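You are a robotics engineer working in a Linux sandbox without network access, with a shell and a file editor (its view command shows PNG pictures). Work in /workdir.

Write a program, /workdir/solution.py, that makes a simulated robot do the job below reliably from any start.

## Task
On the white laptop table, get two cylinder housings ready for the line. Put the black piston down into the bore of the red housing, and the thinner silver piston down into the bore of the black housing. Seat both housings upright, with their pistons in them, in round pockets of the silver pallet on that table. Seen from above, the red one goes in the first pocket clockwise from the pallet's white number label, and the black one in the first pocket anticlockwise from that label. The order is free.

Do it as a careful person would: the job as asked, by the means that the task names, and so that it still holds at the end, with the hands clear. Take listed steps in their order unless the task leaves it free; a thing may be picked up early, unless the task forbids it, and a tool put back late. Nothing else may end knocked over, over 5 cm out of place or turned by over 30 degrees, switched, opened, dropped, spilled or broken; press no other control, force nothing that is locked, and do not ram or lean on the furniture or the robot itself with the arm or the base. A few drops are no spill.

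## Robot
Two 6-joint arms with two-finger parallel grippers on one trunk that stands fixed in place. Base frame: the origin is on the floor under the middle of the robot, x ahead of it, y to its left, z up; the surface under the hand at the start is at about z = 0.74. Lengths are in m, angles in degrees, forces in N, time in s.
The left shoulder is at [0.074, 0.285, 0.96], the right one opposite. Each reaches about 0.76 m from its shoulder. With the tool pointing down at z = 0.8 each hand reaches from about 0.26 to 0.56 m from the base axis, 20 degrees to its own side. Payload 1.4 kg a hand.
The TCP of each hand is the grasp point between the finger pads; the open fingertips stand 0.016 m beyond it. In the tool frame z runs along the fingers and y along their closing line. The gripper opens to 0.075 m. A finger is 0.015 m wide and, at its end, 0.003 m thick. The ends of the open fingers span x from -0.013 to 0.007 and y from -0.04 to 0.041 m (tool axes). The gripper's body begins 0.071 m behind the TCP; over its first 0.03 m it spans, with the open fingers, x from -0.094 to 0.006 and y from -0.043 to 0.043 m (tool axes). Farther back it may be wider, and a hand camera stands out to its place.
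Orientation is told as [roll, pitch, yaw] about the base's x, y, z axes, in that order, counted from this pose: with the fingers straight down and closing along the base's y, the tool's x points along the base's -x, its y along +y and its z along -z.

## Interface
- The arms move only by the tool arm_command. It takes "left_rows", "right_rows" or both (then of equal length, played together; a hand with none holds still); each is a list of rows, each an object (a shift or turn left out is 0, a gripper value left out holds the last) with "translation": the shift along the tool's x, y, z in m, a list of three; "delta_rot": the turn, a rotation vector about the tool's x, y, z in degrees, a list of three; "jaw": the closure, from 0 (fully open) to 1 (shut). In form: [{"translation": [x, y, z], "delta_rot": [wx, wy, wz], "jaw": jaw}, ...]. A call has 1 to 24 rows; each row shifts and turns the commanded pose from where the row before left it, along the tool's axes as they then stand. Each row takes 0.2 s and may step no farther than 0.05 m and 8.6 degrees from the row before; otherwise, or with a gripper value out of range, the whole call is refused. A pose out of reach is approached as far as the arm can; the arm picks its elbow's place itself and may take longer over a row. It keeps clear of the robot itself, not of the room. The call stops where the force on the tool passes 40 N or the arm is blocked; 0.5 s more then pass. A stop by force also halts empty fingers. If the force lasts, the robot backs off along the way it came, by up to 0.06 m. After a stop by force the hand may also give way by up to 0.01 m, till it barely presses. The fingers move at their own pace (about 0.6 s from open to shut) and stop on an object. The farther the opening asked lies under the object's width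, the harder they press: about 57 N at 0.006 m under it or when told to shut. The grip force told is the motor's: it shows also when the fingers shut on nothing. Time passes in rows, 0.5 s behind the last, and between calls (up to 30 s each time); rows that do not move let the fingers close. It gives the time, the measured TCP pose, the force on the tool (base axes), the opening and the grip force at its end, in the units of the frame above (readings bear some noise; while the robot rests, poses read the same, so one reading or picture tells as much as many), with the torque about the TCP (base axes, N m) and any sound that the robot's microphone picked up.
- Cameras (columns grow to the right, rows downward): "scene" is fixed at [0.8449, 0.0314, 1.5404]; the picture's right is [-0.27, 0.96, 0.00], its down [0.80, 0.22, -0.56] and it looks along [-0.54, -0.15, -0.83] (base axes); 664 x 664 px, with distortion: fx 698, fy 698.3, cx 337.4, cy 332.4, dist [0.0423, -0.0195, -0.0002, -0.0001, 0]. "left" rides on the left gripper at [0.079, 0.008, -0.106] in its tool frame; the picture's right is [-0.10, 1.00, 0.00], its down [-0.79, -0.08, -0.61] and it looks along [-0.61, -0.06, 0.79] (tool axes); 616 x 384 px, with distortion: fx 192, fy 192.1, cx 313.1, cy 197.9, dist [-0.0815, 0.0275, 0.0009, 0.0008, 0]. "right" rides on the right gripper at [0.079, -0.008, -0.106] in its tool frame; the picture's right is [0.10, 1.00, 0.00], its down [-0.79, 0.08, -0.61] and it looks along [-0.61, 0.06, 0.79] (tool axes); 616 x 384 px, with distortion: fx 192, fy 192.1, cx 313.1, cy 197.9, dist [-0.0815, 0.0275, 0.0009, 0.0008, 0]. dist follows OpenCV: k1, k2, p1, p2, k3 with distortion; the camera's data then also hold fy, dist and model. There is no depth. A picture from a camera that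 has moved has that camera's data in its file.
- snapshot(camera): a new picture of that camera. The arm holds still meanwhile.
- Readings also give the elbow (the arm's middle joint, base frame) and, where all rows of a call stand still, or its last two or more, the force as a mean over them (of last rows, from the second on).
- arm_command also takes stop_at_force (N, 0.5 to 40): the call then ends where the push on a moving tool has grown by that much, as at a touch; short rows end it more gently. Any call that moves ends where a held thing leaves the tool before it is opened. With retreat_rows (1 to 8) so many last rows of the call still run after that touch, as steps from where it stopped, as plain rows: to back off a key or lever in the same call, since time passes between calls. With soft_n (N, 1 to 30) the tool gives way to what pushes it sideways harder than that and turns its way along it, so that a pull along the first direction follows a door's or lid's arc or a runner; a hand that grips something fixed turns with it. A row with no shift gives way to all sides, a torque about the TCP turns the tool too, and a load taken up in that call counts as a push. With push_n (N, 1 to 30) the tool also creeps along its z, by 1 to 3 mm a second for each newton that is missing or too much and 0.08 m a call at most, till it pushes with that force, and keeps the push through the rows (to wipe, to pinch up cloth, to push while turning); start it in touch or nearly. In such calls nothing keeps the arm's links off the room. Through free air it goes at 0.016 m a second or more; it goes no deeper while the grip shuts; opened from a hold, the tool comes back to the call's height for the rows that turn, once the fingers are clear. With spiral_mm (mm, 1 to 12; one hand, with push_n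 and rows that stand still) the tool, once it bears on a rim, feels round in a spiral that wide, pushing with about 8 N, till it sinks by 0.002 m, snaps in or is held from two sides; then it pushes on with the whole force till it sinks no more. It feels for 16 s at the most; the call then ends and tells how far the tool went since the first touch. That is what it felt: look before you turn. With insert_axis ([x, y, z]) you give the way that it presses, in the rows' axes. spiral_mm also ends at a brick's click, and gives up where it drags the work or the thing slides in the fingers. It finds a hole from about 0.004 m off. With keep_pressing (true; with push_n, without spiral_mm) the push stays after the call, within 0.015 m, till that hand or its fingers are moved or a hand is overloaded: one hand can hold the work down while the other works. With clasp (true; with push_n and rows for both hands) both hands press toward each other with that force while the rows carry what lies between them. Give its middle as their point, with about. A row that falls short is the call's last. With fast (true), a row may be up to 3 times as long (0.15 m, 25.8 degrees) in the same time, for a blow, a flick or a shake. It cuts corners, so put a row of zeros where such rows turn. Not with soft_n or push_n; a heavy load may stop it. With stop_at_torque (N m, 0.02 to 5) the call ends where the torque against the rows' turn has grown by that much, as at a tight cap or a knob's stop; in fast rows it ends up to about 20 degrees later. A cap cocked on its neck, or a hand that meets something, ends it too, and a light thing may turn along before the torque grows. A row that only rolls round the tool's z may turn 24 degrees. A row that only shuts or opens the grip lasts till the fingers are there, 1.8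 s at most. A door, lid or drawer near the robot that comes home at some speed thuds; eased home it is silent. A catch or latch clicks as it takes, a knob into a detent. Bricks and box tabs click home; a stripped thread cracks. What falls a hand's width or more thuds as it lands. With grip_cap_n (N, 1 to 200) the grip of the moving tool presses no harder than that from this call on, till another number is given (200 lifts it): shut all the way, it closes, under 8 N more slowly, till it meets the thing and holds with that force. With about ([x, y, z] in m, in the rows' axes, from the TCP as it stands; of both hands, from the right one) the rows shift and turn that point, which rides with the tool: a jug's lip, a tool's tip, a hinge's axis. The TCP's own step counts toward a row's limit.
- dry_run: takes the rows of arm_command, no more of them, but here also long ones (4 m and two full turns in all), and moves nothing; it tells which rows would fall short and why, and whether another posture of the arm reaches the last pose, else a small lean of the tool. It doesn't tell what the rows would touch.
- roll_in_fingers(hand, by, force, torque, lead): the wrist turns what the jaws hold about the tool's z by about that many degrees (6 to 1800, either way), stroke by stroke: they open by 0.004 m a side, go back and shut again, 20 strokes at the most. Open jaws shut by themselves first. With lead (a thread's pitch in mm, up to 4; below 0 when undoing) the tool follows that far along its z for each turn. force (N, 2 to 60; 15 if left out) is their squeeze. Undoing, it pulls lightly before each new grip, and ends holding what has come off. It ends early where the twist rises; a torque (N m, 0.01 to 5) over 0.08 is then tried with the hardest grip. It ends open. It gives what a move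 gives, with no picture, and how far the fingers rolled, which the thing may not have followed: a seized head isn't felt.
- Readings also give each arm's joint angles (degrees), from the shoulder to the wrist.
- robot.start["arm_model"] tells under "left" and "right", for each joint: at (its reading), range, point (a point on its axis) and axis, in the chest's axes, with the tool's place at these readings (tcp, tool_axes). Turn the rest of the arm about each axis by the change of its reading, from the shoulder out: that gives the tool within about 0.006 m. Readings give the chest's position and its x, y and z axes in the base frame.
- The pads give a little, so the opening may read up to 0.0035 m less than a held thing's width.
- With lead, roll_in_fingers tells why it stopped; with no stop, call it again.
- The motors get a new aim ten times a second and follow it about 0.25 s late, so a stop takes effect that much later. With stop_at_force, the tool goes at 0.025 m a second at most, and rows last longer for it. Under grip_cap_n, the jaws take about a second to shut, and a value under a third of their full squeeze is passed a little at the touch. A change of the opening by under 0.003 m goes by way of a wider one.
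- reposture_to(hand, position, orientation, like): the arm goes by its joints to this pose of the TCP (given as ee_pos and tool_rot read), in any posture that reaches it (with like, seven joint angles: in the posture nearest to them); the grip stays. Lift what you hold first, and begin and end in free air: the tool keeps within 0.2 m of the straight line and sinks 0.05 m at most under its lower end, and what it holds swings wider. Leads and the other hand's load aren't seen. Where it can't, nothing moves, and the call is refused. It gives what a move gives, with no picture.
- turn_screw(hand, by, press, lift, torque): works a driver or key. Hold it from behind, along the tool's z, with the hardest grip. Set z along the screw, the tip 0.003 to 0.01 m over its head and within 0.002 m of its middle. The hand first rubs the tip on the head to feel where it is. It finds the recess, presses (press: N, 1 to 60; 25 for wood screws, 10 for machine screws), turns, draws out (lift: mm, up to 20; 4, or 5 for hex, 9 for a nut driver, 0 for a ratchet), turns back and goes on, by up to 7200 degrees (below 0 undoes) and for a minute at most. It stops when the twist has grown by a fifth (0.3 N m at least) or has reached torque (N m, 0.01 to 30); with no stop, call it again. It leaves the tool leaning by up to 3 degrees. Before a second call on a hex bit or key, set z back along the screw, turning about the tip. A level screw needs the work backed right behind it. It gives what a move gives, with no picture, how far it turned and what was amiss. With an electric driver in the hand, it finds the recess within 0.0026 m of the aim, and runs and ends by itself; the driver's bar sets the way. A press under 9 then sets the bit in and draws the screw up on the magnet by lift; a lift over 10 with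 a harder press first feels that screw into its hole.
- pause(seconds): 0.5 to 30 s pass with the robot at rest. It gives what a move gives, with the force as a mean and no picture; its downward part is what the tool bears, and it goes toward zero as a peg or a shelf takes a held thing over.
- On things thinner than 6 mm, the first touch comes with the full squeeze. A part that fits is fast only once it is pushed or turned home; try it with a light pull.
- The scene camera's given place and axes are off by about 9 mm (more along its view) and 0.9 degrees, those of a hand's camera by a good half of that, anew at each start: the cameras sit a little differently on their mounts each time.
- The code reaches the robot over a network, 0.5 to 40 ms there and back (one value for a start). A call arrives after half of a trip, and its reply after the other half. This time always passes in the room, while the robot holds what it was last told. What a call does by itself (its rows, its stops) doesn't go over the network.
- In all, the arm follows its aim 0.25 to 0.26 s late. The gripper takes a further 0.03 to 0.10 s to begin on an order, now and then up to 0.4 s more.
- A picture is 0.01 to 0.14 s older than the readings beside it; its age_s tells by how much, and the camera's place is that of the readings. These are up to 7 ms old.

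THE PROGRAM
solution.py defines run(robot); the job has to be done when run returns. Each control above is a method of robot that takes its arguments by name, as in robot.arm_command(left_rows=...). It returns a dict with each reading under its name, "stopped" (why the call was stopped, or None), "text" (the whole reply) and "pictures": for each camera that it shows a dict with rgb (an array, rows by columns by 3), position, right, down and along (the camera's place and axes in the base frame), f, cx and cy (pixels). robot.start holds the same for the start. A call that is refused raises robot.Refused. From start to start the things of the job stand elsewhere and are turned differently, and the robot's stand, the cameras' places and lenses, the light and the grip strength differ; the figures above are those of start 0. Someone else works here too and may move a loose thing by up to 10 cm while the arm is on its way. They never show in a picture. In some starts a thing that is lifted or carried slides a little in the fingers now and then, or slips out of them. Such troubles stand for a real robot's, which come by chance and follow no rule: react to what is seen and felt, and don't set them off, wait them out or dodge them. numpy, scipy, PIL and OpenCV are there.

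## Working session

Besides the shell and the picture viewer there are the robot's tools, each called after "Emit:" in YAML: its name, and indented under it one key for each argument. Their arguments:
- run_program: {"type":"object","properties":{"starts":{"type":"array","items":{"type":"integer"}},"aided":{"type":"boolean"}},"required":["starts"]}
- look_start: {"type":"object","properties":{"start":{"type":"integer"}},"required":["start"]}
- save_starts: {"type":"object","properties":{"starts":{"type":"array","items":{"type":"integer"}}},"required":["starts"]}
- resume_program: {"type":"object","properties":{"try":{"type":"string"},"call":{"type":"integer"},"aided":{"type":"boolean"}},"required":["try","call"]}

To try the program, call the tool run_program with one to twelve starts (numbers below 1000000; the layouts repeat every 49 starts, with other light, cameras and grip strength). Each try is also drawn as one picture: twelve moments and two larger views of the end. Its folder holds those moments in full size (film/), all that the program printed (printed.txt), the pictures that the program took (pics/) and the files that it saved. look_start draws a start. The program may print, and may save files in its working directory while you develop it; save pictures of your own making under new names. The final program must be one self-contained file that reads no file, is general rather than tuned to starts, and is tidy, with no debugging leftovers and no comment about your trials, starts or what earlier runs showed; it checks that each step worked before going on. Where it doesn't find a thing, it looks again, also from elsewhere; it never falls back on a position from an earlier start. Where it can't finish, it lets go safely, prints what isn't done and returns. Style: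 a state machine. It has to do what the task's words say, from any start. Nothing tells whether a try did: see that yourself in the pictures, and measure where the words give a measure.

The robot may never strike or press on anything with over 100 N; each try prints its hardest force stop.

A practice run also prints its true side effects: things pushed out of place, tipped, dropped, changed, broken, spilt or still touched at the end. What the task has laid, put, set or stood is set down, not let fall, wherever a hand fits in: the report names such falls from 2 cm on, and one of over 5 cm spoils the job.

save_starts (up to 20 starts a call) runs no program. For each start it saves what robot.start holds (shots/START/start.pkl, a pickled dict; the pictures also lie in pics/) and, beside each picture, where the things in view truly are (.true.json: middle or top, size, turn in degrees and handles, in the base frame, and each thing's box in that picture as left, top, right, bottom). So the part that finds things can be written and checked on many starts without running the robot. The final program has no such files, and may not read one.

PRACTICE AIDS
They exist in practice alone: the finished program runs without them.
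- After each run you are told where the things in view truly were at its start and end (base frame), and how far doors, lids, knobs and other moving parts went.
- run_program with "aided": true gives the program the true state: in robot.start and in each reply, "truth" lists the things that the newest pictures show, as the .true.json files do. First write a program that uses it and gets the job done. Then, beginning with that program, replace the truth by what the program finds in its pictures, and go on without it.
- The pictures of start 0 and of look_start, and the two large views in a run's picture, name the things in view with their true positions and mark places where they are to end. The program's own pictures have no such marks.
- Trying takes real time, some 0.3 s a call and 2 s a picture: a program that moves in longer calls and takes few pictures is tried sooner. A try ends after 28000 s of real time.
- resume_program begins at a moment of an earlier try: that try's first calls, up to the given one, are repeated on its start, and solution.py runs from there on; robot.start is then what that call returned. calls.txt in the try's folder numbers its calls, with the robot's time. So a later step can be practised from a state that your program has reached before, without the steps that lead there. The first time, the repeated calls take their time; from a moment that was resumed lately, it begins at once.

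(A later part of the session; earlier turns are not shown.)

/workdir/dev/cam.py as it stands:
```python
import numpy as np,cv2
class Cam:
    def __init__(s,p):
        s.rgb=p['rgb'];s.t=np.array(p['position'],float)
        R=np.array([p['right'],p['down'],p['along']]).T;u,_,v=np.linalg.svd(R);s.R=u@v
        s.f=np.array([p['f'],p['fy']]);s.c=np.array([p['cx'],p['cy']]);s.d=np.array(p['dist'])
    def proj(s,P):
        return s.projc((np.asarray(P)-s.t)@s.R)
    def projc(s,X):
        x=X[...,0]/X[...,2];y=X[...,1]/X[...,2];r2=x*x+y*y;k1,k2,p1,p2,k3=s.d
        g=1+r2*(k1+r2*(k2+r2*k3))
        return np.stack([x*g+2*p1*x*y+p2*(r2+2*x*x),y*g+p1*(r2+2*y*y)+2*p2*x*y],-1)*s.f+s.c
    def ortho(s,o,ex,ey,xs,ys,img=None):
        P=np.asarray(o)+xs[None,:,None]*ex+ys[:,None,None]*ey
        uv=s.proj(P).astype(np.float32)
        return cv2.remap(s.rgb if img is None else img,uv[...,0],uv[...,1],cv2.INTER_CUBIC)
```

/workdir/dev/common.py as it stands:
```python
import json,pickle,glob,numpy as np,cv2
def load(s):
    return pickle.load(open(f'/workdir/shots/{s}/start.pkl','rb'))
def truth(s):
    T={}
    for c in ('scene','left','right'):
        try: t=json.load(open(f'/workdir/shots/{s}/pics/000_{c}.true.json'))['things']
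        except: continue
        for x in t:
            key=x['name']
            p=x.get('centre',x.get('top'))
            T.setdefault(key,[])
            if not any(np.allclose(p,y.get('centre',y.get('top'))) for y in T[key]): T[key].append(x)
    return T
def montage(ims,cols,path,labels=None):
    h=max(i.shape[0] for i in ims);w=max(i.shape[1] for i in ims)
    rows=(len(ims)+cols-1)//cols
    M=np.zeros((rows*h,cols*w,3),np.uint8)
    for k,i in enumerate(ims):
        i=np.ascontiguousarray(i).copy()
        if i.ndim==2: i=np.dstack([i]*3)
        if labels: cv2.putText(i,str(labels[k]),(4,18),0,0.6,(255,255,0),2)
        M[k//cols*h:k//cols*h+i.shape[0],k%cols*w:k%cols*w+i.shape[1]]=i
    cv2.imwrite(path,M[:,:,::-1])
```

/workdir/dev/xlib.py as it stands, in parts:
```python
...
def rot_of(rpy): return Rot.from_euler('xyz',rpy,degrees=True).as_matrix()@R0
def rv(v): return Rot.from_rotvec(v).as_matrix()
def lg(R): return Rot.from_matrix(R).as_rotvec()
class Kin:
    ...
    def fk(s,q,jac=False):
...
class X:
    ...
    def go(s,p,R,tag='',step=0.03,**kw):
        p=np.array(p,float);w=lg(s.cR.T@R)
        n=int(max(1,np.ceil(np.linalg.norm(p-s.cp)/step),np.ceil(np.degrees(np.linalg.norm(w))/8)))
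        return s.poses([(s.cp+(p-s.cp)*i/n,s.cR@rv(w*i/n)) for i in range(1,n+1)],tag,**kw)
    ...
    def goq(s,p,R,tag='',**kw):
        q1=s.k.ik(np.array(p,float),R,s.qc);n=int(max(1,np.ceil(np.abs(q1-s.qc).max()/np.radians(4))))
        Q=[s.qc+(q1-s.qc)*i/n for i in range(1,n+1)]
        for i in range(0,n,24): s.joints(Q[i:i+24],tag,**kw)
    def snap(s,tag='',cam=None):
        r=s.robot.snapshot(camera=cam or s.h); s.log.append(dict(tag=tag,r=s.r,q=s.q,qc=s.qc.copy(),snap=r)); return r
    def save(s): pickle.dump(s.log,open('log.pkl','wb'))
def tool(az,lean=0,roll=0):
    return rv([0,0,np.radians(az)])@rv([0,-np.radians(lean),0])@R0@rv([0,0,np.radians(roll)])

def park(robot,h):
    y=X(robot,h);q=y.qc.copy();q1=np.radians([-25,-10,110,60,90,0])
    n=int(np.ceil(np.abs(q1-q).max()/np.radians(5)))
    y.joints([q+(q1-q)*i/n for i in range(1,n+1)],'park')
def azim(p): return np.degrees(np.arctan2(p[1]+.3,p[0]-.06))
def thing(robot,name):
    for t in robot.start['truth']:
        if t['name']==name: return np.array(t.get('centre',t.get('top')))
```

View /workdir/pics/a.png

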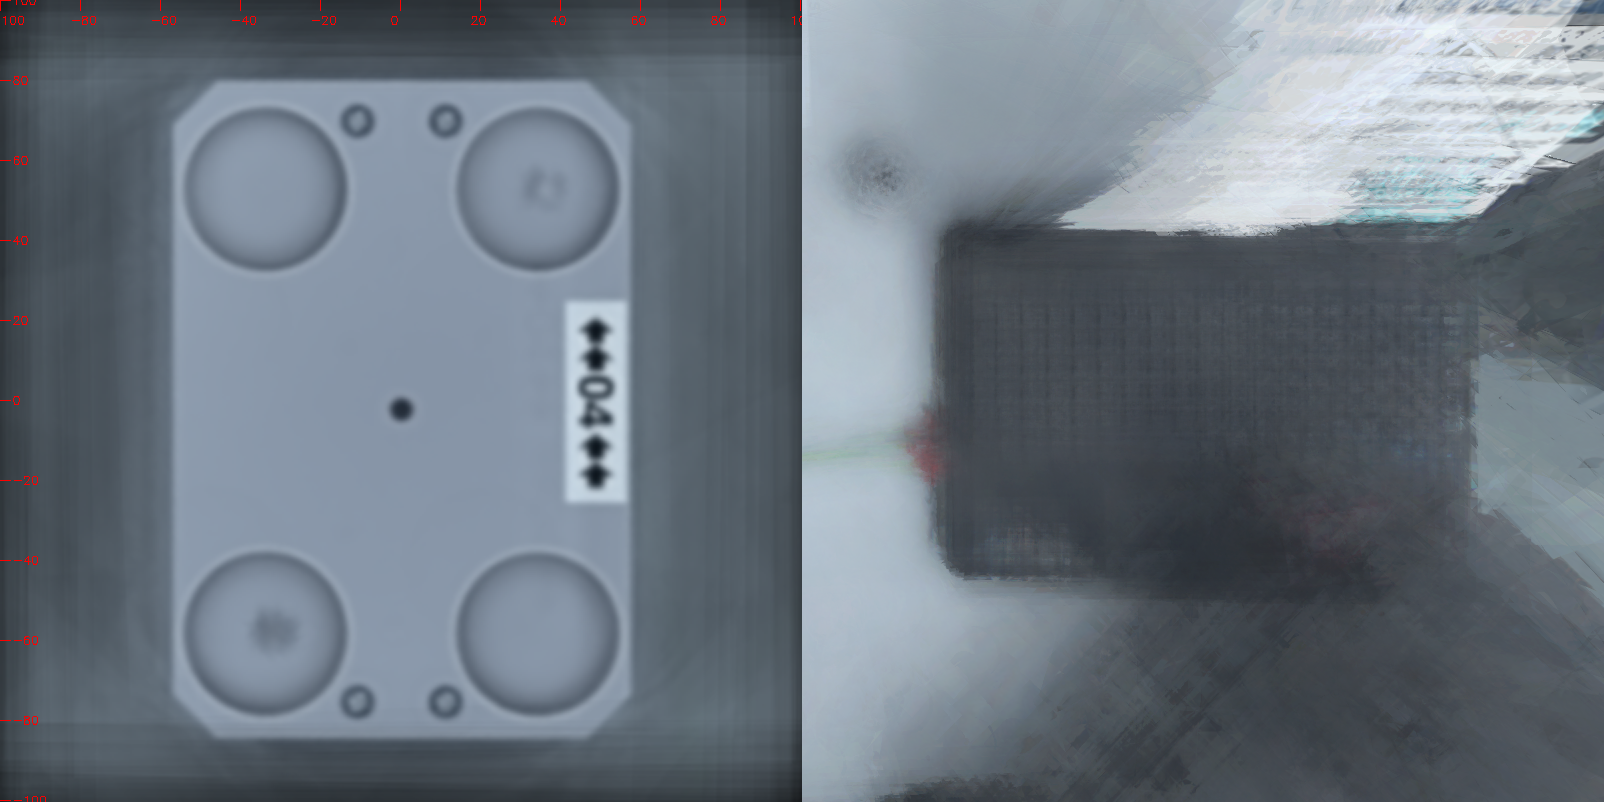

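```bash
cd /workdir/dev; cat > fit0.py <<'E'
import numpy as np,cv2
from cam import Cam
from xlib import rv,lg
def circle(c,r,n,pol,a0=0,a1=2*np.pi):
    a=a0+(np.arange(n)+.5)/n*(a1-a0);u=np.c_[np.cos(a),np.sin(a),0*a]
    return np.c_[np.add(c,r*u),np.c_[-u[:,1],u[:,0],0*a],u,np.full(n,pol)]
def seg(a,b,n,out,pol):
    a=np.array(a,float);b=np.array(b,float);t=(np.arange(n)+.5)/n
    return np.c_[a+t[:,None]*(b-a),np.tile((b-a)/np.linalg.norm(b-a),(n,1)),np.tile(out,(n,1)),np.full(n,pol)]
def poly(P,step,pol):
    o=[]
    for a,b in zip(P,np.roll(P,-1,0)):
        d=np.r_[b-a,0];L=np.linalg.norm(d);o.append(seg([*a,0],[*b,0],max(2,int(L/step)),np.array([d[1],-d[0],0])/L,pol))
    return o
def pallet_parts():
    o={}
    for sx in(-1,1):
        for sy in (-1,1):
            o['pocket%d%d'%(sx,sy)]=circle([.034*sx,.0555*sy,0],.021,48,1)
            o['screw%d%d'%(sx,sy)]=circle([.011*sx,.0725*sy,0],.0042,12,1)
    o['hole']=circle([0,0,0],.003,12,1)
    for k,s in enumerate(poly(np.array([[.041,-.0232],[.0565,-.0232],[.0565,.0272],[.041,.0272]]),.002,-1)): o['label%d'%k]=s
    a,b,c=.0572,.0823,.011
    for k,s in enumerate(poly(np.array([[a,-b+c],[a,b-c],[a-c,b],[-a+c,b],[-a,b-c],[-a,-b+c],[-a+c,-b],[a-c,-b]]),.004,0)): o['out%d'%k]=s
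    return o
def gray(c):
    if not hasattr(c,'g'): c.g=c.rgb[...,1].astype(np.float32)
    return c.g
def search(c,E,p,R,reach):
    P=p+E[:,:3]@R.T;uv=c.proj(P);t=c.proj(P+1e-4*E[:,3:6]@R.T)-uv;t/=np.linalg.norm(t,axis=1)[:,None]
    n=np.c_[t[:,1],-t[:,0]];n*=np.sign(np.sum(n*(c.proj(P+1e-4*E[:,6:9]@R.T)-uv),1))[:,None]
    s=np.arange(-reach-1,reach+1.01,.5)
    prof=0
    for k in(-.7,0,.7):
        xy=(uv[:,None]+s[None,:,None]*n[:,None]+k*t[:,None]).astype(np.float32)
        prof=prof+cv2.remap(gray(c),xy[...,0],xy[...,1],cv2.INTER_CUBIC,borderMode=cv2.BORDER_REPLICATE)/3
    g=prof[:,2:]-prof[:,:-2];s=s[1:-1];pol=E[:,9:10]
    g=np.where(pol==0,np.abs(g),g*pol)
    m=g[:,1:-1];peak=(m>=g[:,:-2])&(m>=g[:,2:])&(m>0)
    sc=np.where(peak,m*np.exp(-.5*(s[1:-1]/reach)**2),0);k=sc.argmax(1);i=np.arange(len(k))
    a,b,d=g[i,k],g[i,k+1],g[i,k+2]
    off=s[k+1]+.25*(a-d)/np.minimum(a-2*b+d,-1e-6)
    h,w=gray(c).shape
    ok=(sc.max(1)>0)&(uv[:,0]>3)&(uv[:,1]>3)&(uv[:,0]<w-4)&(uv[:,1]<h-4)&((P-c.t)@c.R[:,2]>0.02)
    if hasattr(c,'mask'): ok&=c.mask[np.clip(uv[:,1],0,h-1).astype(int),np.clip(uv[:,0],0,w-1).astype(int)]==0
    return P,uv,n,np.where(ok,off,0),np.where(ok,b,0)
def fit(c,model,p,R,sig,reaches=(6,6,4,4,2.5,2.5,1.5,1.5,1.5)):
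    p0,R0=p.copy(),R.copy()
    for reach in reaches:
        E=model((c.t-p)@R)
        P,uv,n,off,st=search(c,E,p,R,reach)
        D=[np.tile(e,(len(P),1)) for e in np.eye(3)]+[np.cross(e,P-p) for e in np.eye(3)]
        J=np.array([np.sum((c.proj(P+1e-5*d)-uv)*n,1)/1e-5 for d in D]).T
        w0=st**2/(st**2+6**2);x=np.zeros(6);pr=np.r_[p0-p,lg(R0@R.T)];I=np.diag(1/np.array(sig)**2)
        for k in range(5):
            w=w0/(1+((off-J@x)/(reach*.25 if k else reach))**2)/0.5**2
            H=J.T@(J*w[:,None])+I;x=np.linalg.solve(H,J.T@(w*off)+I@pr)
        p=p+x[:3];R=rv(x[3:])@R
    return p,R,dict(uv=uv,n=n,res=off-J@x,w=w*.25,cov=np.linalg.inv(H),E=E,st=st)
def overlay(c,info,z=3,pad=10,size=None):
    uv=info['uv'];lo=np.maximum(uv.min(0)-pad,0).astype(int);hi=np.minimum(uv.max(0)+pad,c.rgb.shape[1::-1]).astype(int)
    if size: z=size/max(hi-lo)
    im=cv2.resize(c.rgb[lo[1]:hi[1],lo[0]:hi[0]],None,fx=z,fy=z,interpolation=cv2.INTER_CUBIC)
    for a,w in zip(uv,info['w']): cv2.circle(im,tuple((((a-lo+.5)*z-.5)*8).astype(int)),8,(0,255,0) if w>.3 else (255,0,0),-1,cv2.LINE_AA,3)
    return im
def template(res):
    k=4;xs=(np.arange(int(.18/res)*k)+.5)*res/k;xs-=xs.mean();X,Y=np.meshgrid(xs,xs)
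    T=np.zeros_like(X);ax,ay=np.abs(X),np.abs(Y)
    r=np.hypot(ax-.034,ay-.0555);T-=np.where(r<.021,.35*np.exp((r-.021)/.003),0)
    T-=.4*(np.hypot(ax-.011,ay-.0725)<.004)+.8*(np.hypot(X,Y)<.003)
    T+=.35*((abs(X-.0487)<.0077)&(abs(Y-.002)<.025))-.8*((abs(X-.0487)<.003)&(abs(Y-.002)<.021))
    M=(ax<.057)&(ay<.082)&(ax+ay<.128)
    f=lambda a:cv2.resize(a.astype(np.float32),None,fx=1/k,fy=1/k,interpolation=cv2.INTER_AREA)
    return f(T),f(M)
def find_pallet(c,ctr,half,res=.002):
    xs=np.arange(-half,half,res)
    g=np.log(c.ortho([*ctr,.781],np.array([1,0,0]),np.array([0,1,0]),xs,xs,cv2.GaussianBlur(gray(c),(0,0),.6)).clip(0)+15)
    g=np.clip(g-cv2.medianBlur(cv2.medianBlur(g,5),5),-.12,.12)
    T,M=template(res);T=np.clip(T-cv2.medianBlur(cv2.medianBlur(T,5),5),-.12,.12);T=cv2.GaussianBlur(T,(0,0),.7);n=len(T);best=(-1,)
    for a in range(0,360,4):
        A=cv2.getRotationMatrix2D(((n-1)/2,(n-1)/2),-a,1);Ta=cv2.warpAffine(T,A,(n,n))
        r=cv2.matchTemplate(g,Ta,cv2.TM_CCORR)/np.sum(Ta**2);_,v,_,l=cv2.minMaxLoc(r)
        if v>best[0]: best=(v,np.array([ctr[0]+xs[0]+(l[0]+(n-1)/2)*res,ctr[1]+xs[0]+(l[1]+(n-1)/2)*res,.781]),a)
    return best
E
cat > t1.py <<'E'
from common import *;from fit0 import *
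np.set_printoptions(precision=2)
parts=pallet_parts();E=np.vstack(list(parts.values()));lab=np.concatenate([[k]*len(v) for k,v in parts.items()])
ims=[];out=[]
for s in (2,10,26,35):
    L=pickle.load(open(f'../runs/007_start{s}/log.pkl','rb'));T=truth(s)['carrier pallet'][0]
    pt=np.array([*T['centre'][:2],.781]);Rt=rv([0,0,np.radians(T['yaw'])])
    for e in [e for e in L if 'snap' in e][:10]:
        c=Cam(e['snap']['pictures']['right'])
        v,p,a=find_pallet(c,pt[:2],.15)
        p,R,info=fit(c,lambda eye:E,p,rv([0,0,np.radians(a)]),[.02]*3+[.1]*3)
        dR=Rt@R.T;tc=pt+dR@(c.t-p) # true camera
        from xlib import rot_of
        Rtool=rot_of(e['r']['right_tool_rot']);tcp=np.array(e['r']['right_ee_pos'])
        print(s,'%.2f'%v,'q',np.degrees(e['q']).round(0),'rot(tool)',np.degrees(Rtool.T@lg(dR)),'tcp',(pt+dR@(tcp-p)-tcp)*1000,'w %.2f'%info['w'].mean())
        if len(ims)<8 and s in(2,26) and len(out)%10 in (0,2,5,6): ims.append(overlay(c,info,size=450))
        out.append((s,e['q'],e['qc'],c,p,R,info,pt,Rt,e['r']))
pickle.dump(out,open('t1.pkl','wb'))
montage(ims,4,'../pics/a.png')
E
python3 t1.py
```

```text
2 0.82 q [37. 34. 74. 72. 90.  0.] rot(tool) [ 1.1   0.84 -0.77] tcp [ 7.67 -2.5  -6.11] w 0.62
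2 0.73 q [ 37.  20. 110.  31.  90.   0.] rot(tool) [ 0.77  1.12 -0.95] tcp [ 8.78 -2.99 -5.05] w 0.60
2 0.44 q [37. 46. 77. 57. 90.  0.] rot(tool) [ 0.82  0.83 -0.8 ] tcp [ 8.58 -3.39 -6.86] w 0.45
2 0.52 q [33. 36. 90. 54. 90. 45.] rot(tool) [ 0.94  0.05 -0.99] tcp [ 3.28 -8.14 -7.48] w 0.55
2 0.53 q [ 42.  36.  91.  54.  90. -45.] rot(tool) [ 0.45  1.3  -0.6 ] tcp [ 6.73  2.6  -7.16] w 0.52
2 0.48 q [ 37.  25. 115.   6.  90.  -0.] rot(tool) [ 0.18  0.87 -1.18] tcp [ 8.12 -1.8  -4.03] w 0.33
2 0.47 q [43. 51. 66. 63. 90. -0.] rot(tool) [ 1.28  0.6  -0.68] tcp [ 8.69 -3.51 -7.17] w 0.37
2 0.49 q [43. 51. 65. 63. 90.  0.] rot(tool) [ 1.26  0.67 -0.92] tcp [ 6.89 -2.25 -7.44] w 0.38
2 0.49 q [43. 51. 65. 63. 91.  1.] rot(tool) [ 1.28  0.66 -0.96] tcp [ 6.82 -2.23 -7.36] w 0.38
2 0.45 q [43. 52. 65. 63. 90.  0.] rot(tool) [ 1.19  0.65 -0.74] tcp [ 8.18 -3.02 -7.74] w 0.37
10 0.76 q [44. 55. 36. 79. 90. -0.] rot(tool) [-2.59  1.56 -0.81] tcp [-2.37 -6.63  5.96] w 0.62
10 0.75 q [44. 42. 75. 44. 90. -0.] rot(tool) [-2.37  1.71 -0.95] tcp [-3.2  -7.4   3.23] w 0.60
10 0.50 q [44. 55. 59. 49. 90.  0.] rot(tool) [-2.43  1.69 -1.  ] tcp [-1.84 -7.87  4.2 ] w 0.52
10 0.55 q [40. 51. 64. 56. 89. 46.] rot(tool) [-0.52  2.46 -1.34] tcp [-1.18 -2.95  6.09] w 0.52
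10 0.61 q [ 48.  51.  65.  56.  90. -46.] rot(tool) [-3.31 -0.72 -0.88] tcp [-2.23 -8.96  2.62] w 0.54
10 0.43 q [45. 46. 81. 19. 90. -0.] rot(tool) [-2.35  1.97 -1.39] tcp [-4.36 -8.   -0.88] w 0.35
10 0.85 q [52. 54. 59. 60. 90. -0.] rot(tool) [-2.39  1.76 -0.86] tcp [-1.45 -6.03  5.58] w 0.55
10 0.79 q [53. 54. 58. 60. 90.  0.] rot(tool) [-2.42  1.67 -1.08] tcp [-2.1  -4.68  5.78] w 0.54
10 0.85 q [52. 54. 58. 59. 90.  0.] rot(tool) [-2.42  1.87 -1.11] tcp [-2.53 -5.33  5.32] w 0.54
10 0.84 q [52. 55. 59. 60. 90.  0.] rot(tool) [-2.54  1.75 -0.9 ] tcp [-1.26 -6.12  5.28] w 0.55
26 0.52 q [51. 56. 35. 78. 90.  0.] rot(tool) [ 1.2   7.3  -1.09] tcp [  3.8  -19.51 -14.44] w 0.63
26 0.48 q [52. 37. 84. 40. 90.  0.] rot(tool) [ 1.1   6.75 -1.49] tcp [  5.95 -15.14 -10.29] w 0.53
26 0.46 q [52. 54. 60. 54. 90.  0.] rot(tool) [ 1.27  6.6  -1.4 ] tcp [  6.19 -14.97  -6.87] w 0.51
26 0.55 q [48. 51. 64. 61. 90. 46.] rot(tool) [ 5.03  3.08 -1.49] tcp [ 10.17 -12.63  -6.98] w 0.54
26 0.39 q [ 55.  51.  64.  61.  90. -46.] rot(tool) [-3.58  5.83 -1.04] tcp [  5.77 -20.43  -4.82] w 0.49
26 0.27 q [52. 41. 89. 15. 90. -0.] rot(tool) [ 6.32  4.99 -1.37] tcp [  6.14 -24.82  -1.93] w 0.16
26 0.31 q [54. 55. 58. 48. 90. -0.] rot(tool) [ 1.06  6.67 -1.34] tcp [  7.03 -16.86 -10.51] w 0.40
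26 0.33 q [55. 55. 57. 49. 90.  0.] rot(tool) [ 1.17  6.74 -1.64] tcp [  5.57 -15.58 -10.68] w 0.40
26 0.35 q [54. 55. 57. 49. 91.  0.] rot(tool) [ 1.17  6.68 -1.59] tcp [  6.15 -15.98  -9.97] w 0.41
26 0.33 q [54. 56. 58. 48. 90. -0.] rot(tool) [ 1.03  6.84 -1.51] tcp [  6.01 -16.58 -10.89] w 0.40
35 0.85 q [36. 55. 36. 87. 90.  0.] rot(tool) [ 0.14 -0.95 -1.01] tcp [ 1.8  -3.57  2.51] w 0.61
35 0.85 q [36. 34. 89. 38. 90.  0.] rot(tool) [ 0.22 -0.67 -1.2 ] tcp [ 0.51 -5.45  2.27] w 0.54
35 0.79 q [36. 54. 60. 57. 90.  0.] rot(tool) [ 0.15 -0.79 -1.2 ] tcp [ 1.2  -4.09  2.42] w 0.49
35 0.74 q [32. 51. 65. 64. 90. 46.] rot(tool) [-0.28 -1.66 -1.31] tcp [-2.14 -1.99  1.96] w 0.49
35 0.69 q [ 40.  50.  65.  64.  90. -46.] rot(tool) [ 0.24 -0.17 -0.96] tcp [ 5.11 -1.71  2.49] w 0.49
35 0.48 q [36. 38. 94. 14. 90. -0.] rot(tool) [ 0.03 -0.63 -1.63] tcp [-1.28 -4.44  1.07] w 0.34
35 0.72 q [44. 54. 59. 61. 90. -0.] rot(tool) [ 0.5  -0.71 -1.05] tcp [ 2.57 -4.36  1.85] w 0.50
35 0.63 q [44. 54. 57. 62. 90.  0.] rot(tool) [ 0.45 -0.84 -1.36] tcp [ 1.38 -1.59  2.99] w 0.47
35 0.66 q [44. 55. 58. 62. 91.  1.] rot(tool) [ 0.5  -0.89 -1.25] tcp [ 1.48 -2.46  3.01] w 0.50
35 0.75 q [44. 55. 58. 62. 90.  0.] rot(tool) [ 0.46 -0.65 -1.27] tcp [ 1.14 -2.76  1.31] w 0.49
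```

View /workdir/pics/a.png

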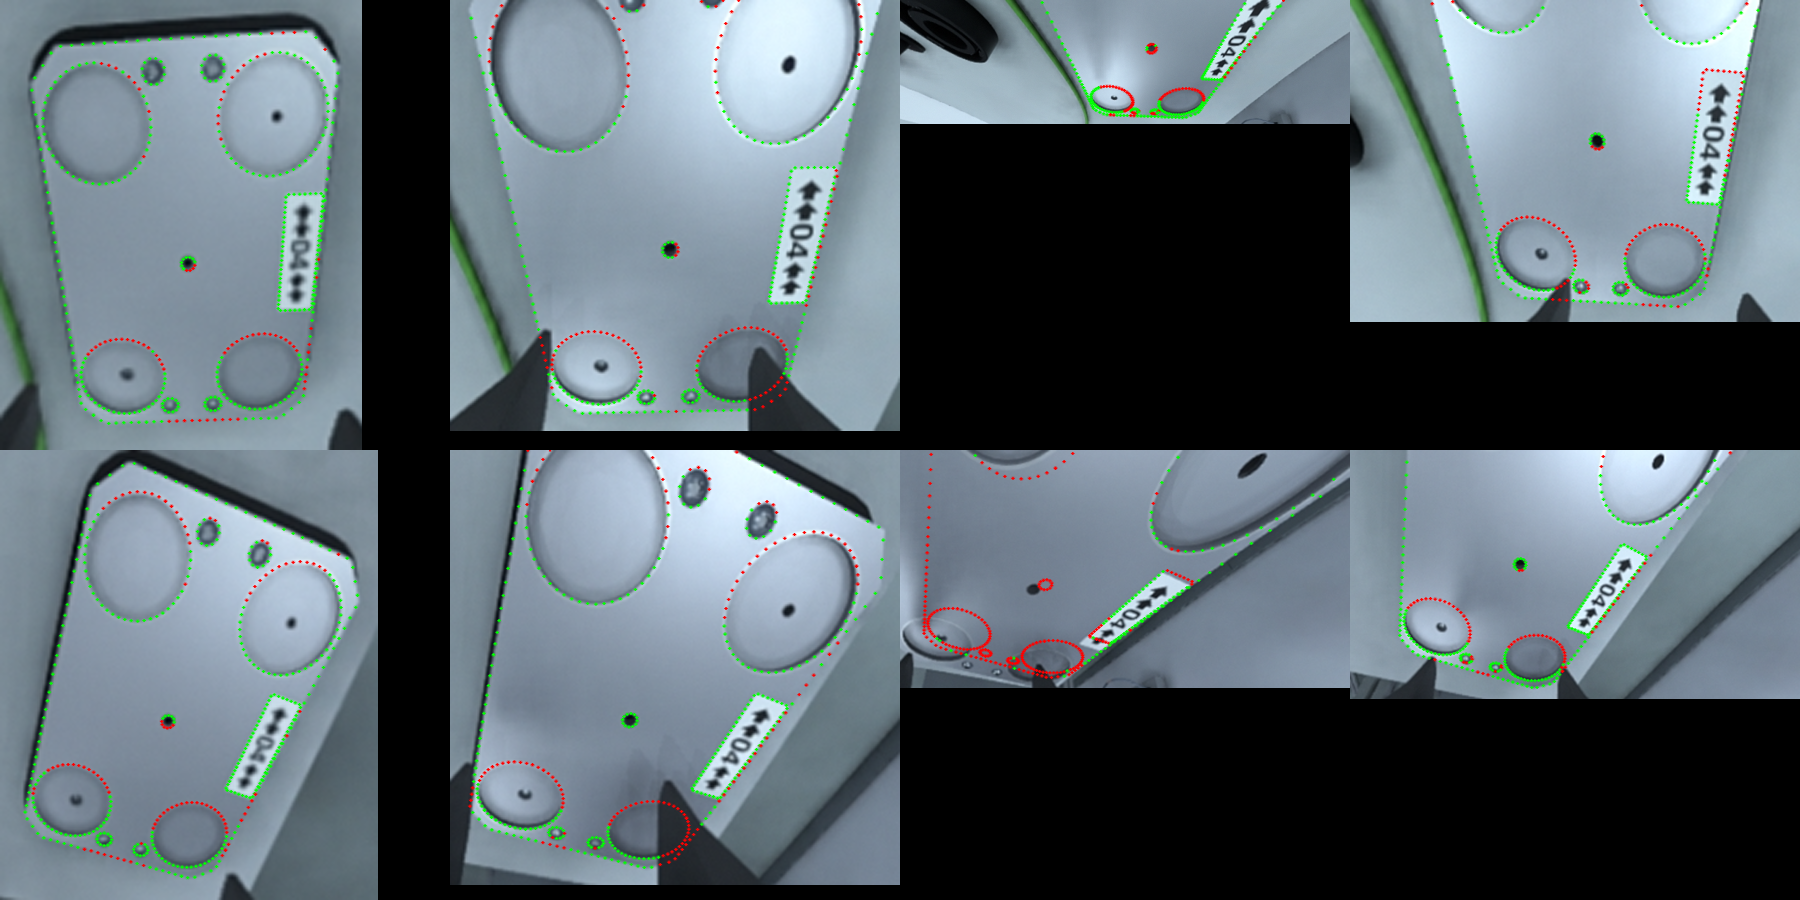

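```bash
cd /workdir
cat dev/xlib.py > solution.py; cat >> solution.py <<'E'
def run(robot):
    park(robot,'left')
    x=X(robot)
    pal=thing(robot,'carrier pallet')
    def lean_for(p): return float(np.clip((np.hypot(p[0]-.06,p[1]+.3)-0.44)*230,0,45))
    rng=np.random.default_rng(1)
    a0=azim(pal)
    # varied postures that see the pallet
    for k in range(16):
        for _ in range(3000):
            q=np.radians([a0+rng.uniform(-35,20),rng.uniform(10,70),rng.uniform(30,120),rng.uniform(15,85),90+rng.uniform(-30,30),rng.uniform(-95,95)])
            p,R=x.k.fk(q);c=p+R@[.079,-.008,-.106];d=pal-c;n=np.linalg.norm(d)
            dt=R.T@d/n
            if p[2]>0.87 and .15<n<.33 and dt[2]>.9 and -.35<dt[0]<.05 and -d[2]/n>.7 and p[0]>.25 and c[0]>.2 and p[0]<.55 and p[1]>-.25: break
        x.goq(p,R,'pal'); x.snap('pal')
    p=pal+[0,0,.15];x.goq(p,tool(azim(p),10))
    # close views
    for n,zz in (('fourth pocket of pallet 04',0.781),('small-bore housing',.765),('large-bore housing',.765),('small piston',.755),('large piston',.755)):
        p=thing(robot,n);p[2]=zz;a=np.radians(azim(p));u=np.array([np.cos(a),np.sin(a),0])
        R=tool(azim(p),42);c=p-u*0.04+[0,0,0.05];t=c-R@[.079,-.008,-.106]
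        if np.hypot(t[0]-.06,t[1]+.3)>.66: continue
        x.goq(t+[0,0,.06],R);x.go(t,R);x.snap(n);x.go(t+[0,0,.06],R)
    x.save()
E
```

```text
(no output)
```

Emit:
run_program:
  starts: [26,2,35]
  aided: true

```text
start 26: the program ran to its end; ended at 89 s after 58 calls; force stops 0; side effects: none; picture: runs/008_start26/film.png
truly, at the start (base frame, m): large piston middle [0.552, -0.148, 0.752], turned -54.0 degrees; housing red top [0.501, -0.161, 0.743], turned 58.0 degrees; small piston middle [0.542, -0.261, 0.752], turned 71.0 degrees; housing black top [0.464, -0.105, 0.743], turned -106.0 degrees; large-bore housing middle [0.501, -0.161, 0.752], turned 48.0 degrees; fourth pocket of pallet 04 top [0.366, 0.121, 0.777], turned 130.0 degrees; small-bore housing middle [0.464, -0.105, 0.752], turned -12.0 degrees; second pocket of pallet 04 top [0.281, 0.05, 0.777], turned 130.0 degrees; carrier pallet middle [0.345, 0.059, 0.76], turned 130.0 degrees; network plug tab middle [0.308, -0.215, 0.765], turned to -0.0 degrees (shut 0.0, open 18.0); network plug middle [0.309, -0.214, 0.754], turned -137.0 degrees; network lead middle [0.479, -0.046, 0.745]; laptop middle [0.192, -0.378, 0.752], turned -137.0 degrees; large-bore housing middle [0.481, -0.339, 0.752], turned 135.0 degrees; laptop lid middle [0.323, -0.518, 0.869], turned to 125.1 degrees (shut 0.0, open 135.0); air pressure knob middle [0.751, 0.126, 0.943], turned to 180.0 degrees (shut 0.0, open 240.0)
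truly, at the end (base frame, m): large piston middle [0.552, -0.148, 0.752], turned -54.0 degrees; housing red top [0.501, -0.161, 0.743], turned 58.0 degrees; small piston middle [0.542, -0.261, 0.752], turned 71.0 degrees; housing black top [0.464, -0.105, 0.743], turned -106.0 degrees; large-bore housing middle [0.501, -0.161, 0.752], turned 48.0 degrees; fourth pocket of pallet 04 top [0.366, 0.121, 0.777], turned 130.0 degrees; small-bore housing middle [0.464, -0.105, 0.752], turned -12.0 degrees; second pocket of pallet 04 top [0.281, 0.05, 0.777], turned 130.0 degrees; network lead middle [0.479, -0.046, 0.745]; paper sheet middle [0.721, -0.3, 0.74]; small piston middle [0.827, -0.012, 0.818], turned 135.0 degrees; small piston middle [0.844, -0.03, 0.818], turned 135.0 degrees; small piston middle [0.862, -0.047, 0.818], turned 135.0 degrees; large piston middle [0.847, 0.007, 0.818], turned 135.0 degrees; large piston middle [0.881, -0.027, 0.818], turned 135.0 degrees; large-bore housing middle [0.481, -0.339, 0.752], turned 135.0 degrees
truly, parts that move: network plug tab turns from 0 (shut) to 18 (open) degrees: -0 at the start, -0 to -0 on the way, -0 at the end; laptop lid turns from 0 (shut) to 135 (open) degrees: 125.1 at the start, 125.1 to 125.1 on the way, 125.1 at the end; air pressure knob turns from 0 (shut) to 240 (open) degrees: 180 at the start, 180 to 180 on the way, 180 at the end

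start 2: the program ran to its end; ended at 81 s after 55 calls; force stops 0; side effects: none; picture: runs/008_start2/film.png
truly, at the start (base frame, m): large piston middle [0.548, -0.223, 0.752], turned -164.0 degrees; housing red top [0.595, -0.26, 0.743], turned -135.0 degrees; small piston middle [0.577, -0.308, 0.752], turned -83.0 degrees; housing black top [0.474, -0.179, 0.743], turned 41.0 degrees; large-bore housing middle [0.595, -0.26, 0.752], turned -145.0 degrees; fourth pocket of pallet 04 top [0.374, -0.008, 0.777], turned 136.0 degrees; small-bore housing middle [0.474, -0.179, 0.752], turned 135.0 degrees; second pocket of pallet 04 top [0.296, -0.088, 0.777], turned 136.0 degrees; network plug tab middle [0.344, -0.25, 0.765], turned to -0.0 degrees (shut 0.0, open 18.0); network plug middle [0.344, -0.25, 0.754], turned -137.0 degrees; carrier pallet middle [0.359, -0.072, 0.76], turned 136.0 degrees; laptop middle [0.228, -0.413, 0.752], turned -137.0 degrees; laptop lid middle [0.358, -0.553, 0.869], turned to 125.1 degrees (shut 0.0, open 135.0); large-bore housing middle [0.516, -0.375, 0.752], turned 135.0 degrees; network lead middle [0.514, -0.081, 0.745]
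truly, at the end (base frame, m): large piston middle [0.548, -0.223, 0.752], turned -164.0 degrees; housing red top [0.595, -0.26, 0.743], turned -135.0 degrees; small piston middle [0.577, -0.308, 0.752], turned -83.0 degrees; housing black top [0.474, -0.179, 0.743], turned 41.0 degrees; large-bore housing middle [0.595, -0.26, 0.752], turned -145.0 degrees; fourth pocket of pallet 04 top [0.374, -0.008, 0.777], turned 136.0 degrees; small-bore housing middle [0.474, -0.179, 0.752], turned 135.0 degrees; second pocket of pallet 04 top [0.296, -0.088, 0.777], turned 136.0 degrees; network lead middle [0.514, -0.081, 0.745]; paper sheet middle [0.757, -0.335, 0.74]; large-bore housing middle [0.516, -0.375, 0.752], turned 135.0 degrees; small piston middle [0.862, -0.048, 0.818], turned 135.0 degrees; small piston middle [0.88, -0.065, 0.818], turned 135.0 degrees; small piston middle [0.897, -0.082, 0.818], turned 135.0 degrees; network plug tab middle [0.344, -0.25, 0.765], turned to -0.0 degrees (shut 0.0, open 18.0); network plug middle [0.344, -0.25, 0.754], turned -137.0 degrees
truly, parts that move: network plug tab turns from 0 (shut) to 18 (open) degrees: -0 at the start, -0 to -0 on the way, -0 at the end; laptop lid turns from 0 (shut) to 135 (open) degrees: 125.1 at the start, 125.1 to 125.1 on the way, 125.1 at the end; air pressure knob turns from 0 (shut) to 240 (open) degrees: 180 at the start, 180 to 180 on the way, 180 at the end

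start 35: the program ran to its end; ended at 91 s after 56 calls; force stops 0; side effects: none; picture: runs/008_start35/film.png
truly, at the start (base frame, m): large piston middle [0.612, -0.346, 0.752], turned -111.0 degrees; housing red top [0.557, -0.273, 0.743], turned -88.0 degrees; small piston middle [0.52, -0.32, 0.752], turned 149.0 degrees; housing black top [0.468, -0.226, 0.743], turned -126.0 degrees; large-bore housing middle [0.557, -0.273, 0.752], turned -98.0 degrees; fourth pocket of pallet 04 top [0.393, 0.02, 0.777], turned 174.0 degrees; small-bore housing middle [0.468, -0.226, 0.752], turned -32.0 degrees; second pocket of pallet 04 top [0.382, -0.091, 0.777], turned 174.0 degrees; network plug tab middle [0.379, -0.285, 0.765], turned to -0.0 degrees (shut 0.0, open 18.0); network plug middle [0.379, -0.285, 0.754], turned -137.0 degrees; laptop middle [0.263, -0.448, 0.752], turned -137.0 degrees; carrier pallet middle [0.421, -0.04, 0.76], turned 174.0 degrees; laptop lid middle [0.394, -0.588, 0.869], turned to 125.1 degrees (shut 0.0, open 135.0); large-bore housing middle [0.552, -0.41, 0.752], turned 135.0 degrees; network lead middle [0.549, -0.116, 0.745]
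truly, at the end (base frame, m): large piston middle [0.612, -0.346, 0.752], turned -111.0 degrees; housing red top [0.557, -0.273, 0.743], turned -88.0 degrees; small piston middle [0.52, -0.32, 0.752], turned 149.0 degrees; housing black top [0.468, -0.226, 0.743], turned -126.0 degrees; large-bore housing middle [0.557, -0.273, 0.752], turned -98.0 degrees; fourth pocket of pallet 04 top [0.393, 0.02, 0.777], turned 174.0 degrees; small-bore housing middle [0.468, -0.226, 0.752], turned -32.0 degrees; second pocket of pallet 04 top [0.382, -0.091, 0.777], turned 174.0 degrees; paper sheet middle [0.792, -0.371, 0.74]; large-bore housing middle [0.552, -0.41, 0.752], turned 135.0 degrees; network lead middle [0.549, -0.116, 0.745]; small piston middle [0.932, -0.118, 0.818], turned 135.0 degrees; small piston middle [0.915, -0.1, 0.818], turned 135.0 degrees; small piston middle [0.898, -0.083, 0.818], turned 135.0 degrees; network plug tab middle [0.379, -0.285, 0.765], turned to -0.0 degrees (shut 0.0, open 18.0); network plug middle [0.379, -0.285, 0.754], turned -137.0 degrees
truly, parts that move: network plug tab turns from 0 (shut) to 18 (open) degrees: -0 at the start, -0 to -0 on the way, -0 at the end; laptop lid turns from 0 (shut) to 135 (open) degrees: 125.1 at the start, 125.1 to 125.1 on the way, 125.1 at the end; air pressure knob turns from 0 (shut) to 240 (open) degrees: 180 at the start, 180 to 180 on the way, 180 at the end
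```

```bash
cd /workdir/dev; python3 -c "
from common import *
L=pickle.load(open('../runs/008_start26/log.pkl','rb'))
S=[e for e in L if 'snap' in e][16:]
print([e['tag'] for e in S])
ims=[]
for e in S[:4]:
    im=e['snap']['pictures']['right']['rgb'][0:190,215:405]
    g=0.5 if 'small-bore' in e['tag'] else 0.9
    ims.append(cv2.resize((255*(im/255)**g).astype(np.uint8),None,fx=2.6,fy=2.6,interpolation=cv2.INTER_CUBIC))
montage(ims,4,'../pics/a.png')
"
```

```text
['fourth pocket of pallet 04', 'small-bore housing', 'large-bore housing', 'small piston', 'large piston']
```

View /workdir/pics/a.png

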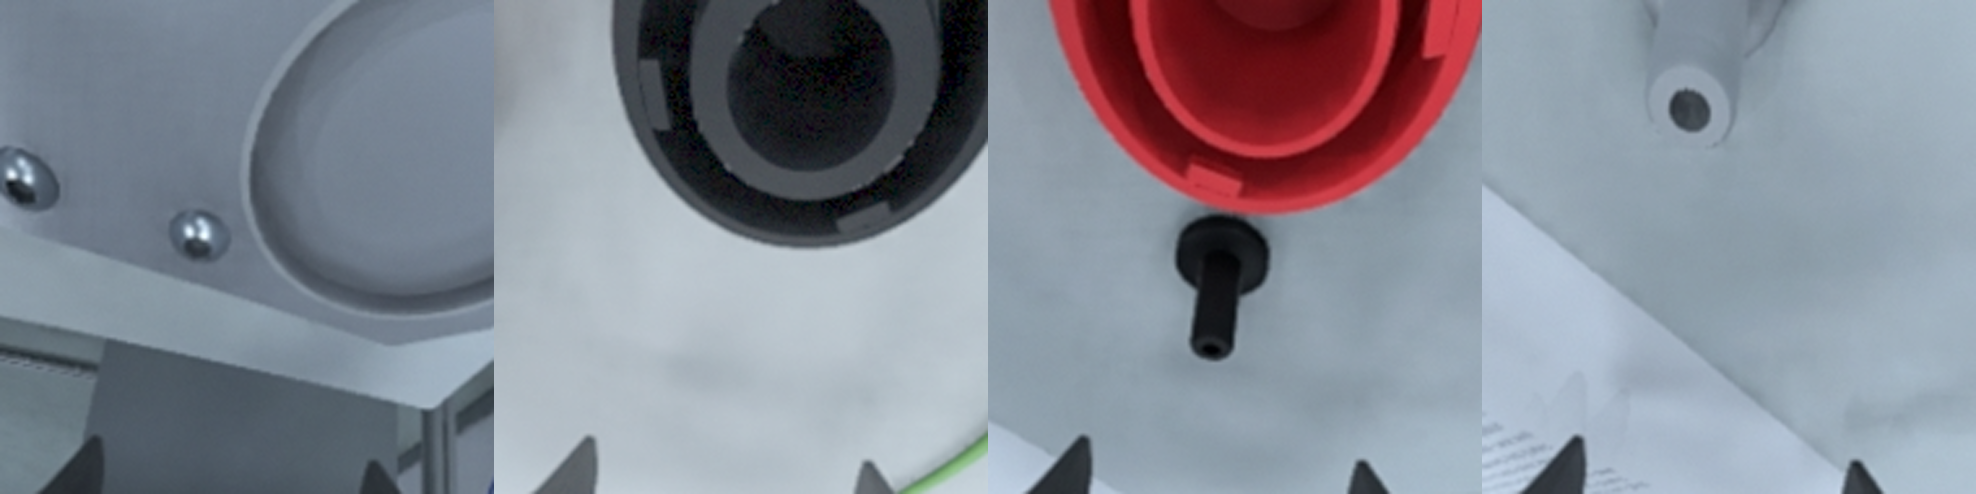

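```bash
cd /workdir/dev; cat > t2.py <<'E'
from common import *;from fit0 import *
from xlib import rot_of
np.set_printoptions(precision=2)
parts=pallet_parts();E=np.vstack(list(parts.values()));lab=np.concatenate([[k]*len(v) for k,v in parts.items()])
out=[]
for s in (2,26,35):
    L=pickle.load(open(f'../runs/008_start{s}/log.pkl','rb'));T=truth(s)['carrier pallet'][0]
    pt=np.array([*T['centre'][:2],.781]);Rt=rv([0,0,np.radians(T['yaw'])])
    for e in [e for e in L if 'snap' in e][:16]:
        c=Cam(e['snap']['pictures']['right'])
        v,p,a=find_pallet(c,pt[:2],.15)
        p,R,info=fit(c,lambda eye:E,p,rv([0,0,np.radians(a)]),[.02]*3+[.1]*3)
        out.append((s,e['q'],e['qc'],c,p,R,info,pt,Rt,e['r']))
out+=pickle.load(open('t1.pkl','rb'))
out=[o for o in out if o[6]['w'].mean()>.3];print(len(out))
pickle.dump(out,open('t2.pkl','wb'))
res={}
xs=np.arange(-400,401)*.000225;A=0;W=0
for s,q,qc,c,p,R,info,pt,Rt,r in out:
    P=p+E[:,:3]@R.T;uv=c.proj(P);sc=np.sum((c.proj(P+1e-4*E[:,6:9]@R.T)-uv)*info['n'],1)*10
    near=np.sum((c.t-P)*(E[:,6:9]@R.T),1)>0
    for k in parts:
        for nn in (0,1):
            m=(lab==k)&(near==nn)&(info['st']>2)&(sc>.6)
            res.setdefault((k,nn),[]).extend(np.c_[info['res'][m]/sc[m],info['st'][m]])
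    im=c.ortho(p,R[:,0],R[:,1],xs,-xs).astype(float).mean(2);w=(im>30)*1.0/np.linalg.norm(c.t-p)**2
    A=A+w*im/np.median(im[300:500,300:500]);W=W+w
for k in parts:
    print(k,*['| %d %.2f+-%.2f st %.0f'%(len(v),np.median(v[:,0]),np.std(v[:,0]),np.median(v[:,1])) for v in [np.array(res[k,n]) for n in (0,1)] if len(v)])
cv2.imwrite('../pics/a.png',np.clip((A/(W+1e-9)-1)*250+128,0,255))
E
python3 t2.py
```

```text
84
pocket-1-1 | 1608 -0.20+-0.30 st 41 | 1681 -0.97+-0.37 st 16
screw-1-1 | 386 0.19+-0.40 st 35 | 404 -0.21+-0.36 st 31
pocket-11 | 2015 -0.27+-0.21 st 42 | 1350 -0.59+-0.24 st 20
screw-11 | 423 -0.09+-0.20 st 42 | 383 -0.13+-0.17 st 44
pocket1-1 | 1833 -0.15+-0.30 st 35 | 1638 -0.89+-0.31 st 18
screw1-1 | 416 0.16+-0.39 st 31 | 414 -0.15+-0.36 st 27
pocket11 | 1902 -0.30+-0.22 st 42 | 1196 -0.46+-0.29 st 22
screw11 | 396 -0.11+-0.18 st 43 | 364 -0.11+-0.17 st 45
hole | 506 -0.46+-0.28 st 49 | 494 -0.41+-0.24 st 57
label0 | 523 -0.07+-0.20 st 40 | 2 1.27+-0.31 st 3
label1 | 1191 0.16+-0.33 st 48 | 667 0.15+-0.26 st 46
label2 | 109 -0.01+-0.11 st 34 | 351 0.00+-0.18 st 35
label3 | 789 0.02+-0.11 st 38 | 1159 -0.11+-0.17 st 41
out0 | 1564 -0.09+-0.54 st 43 | 849 -0.02+-0.42 st 38
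out1 | 115 0.11+-0.21 st 60 | 38 0.14+-0.33 st 56
out2 | 824 0.19+-0.18 st 67 | 512 0.22+-0.42 st 45
out3 | 139 0.16+-0.25 st 27 | 36 0.16+-0.30 st 44
out4 | 2047 0.07+-0.43 st 22 | 311 0.16+-0.41 st 44
out5 | 102 -0.08+-0.46 st 14
out6 | 1161 -0.17+-0.46 st 14
out7 | 169 -0.12+-0.45 st 19 | 3 0.01+-0.20 st 61[ WARN:0@17.873] global loadsave.cpp:1063 imwrite_ Unsupported depth image for selected encoder is fallbacked to CV_8U.
```

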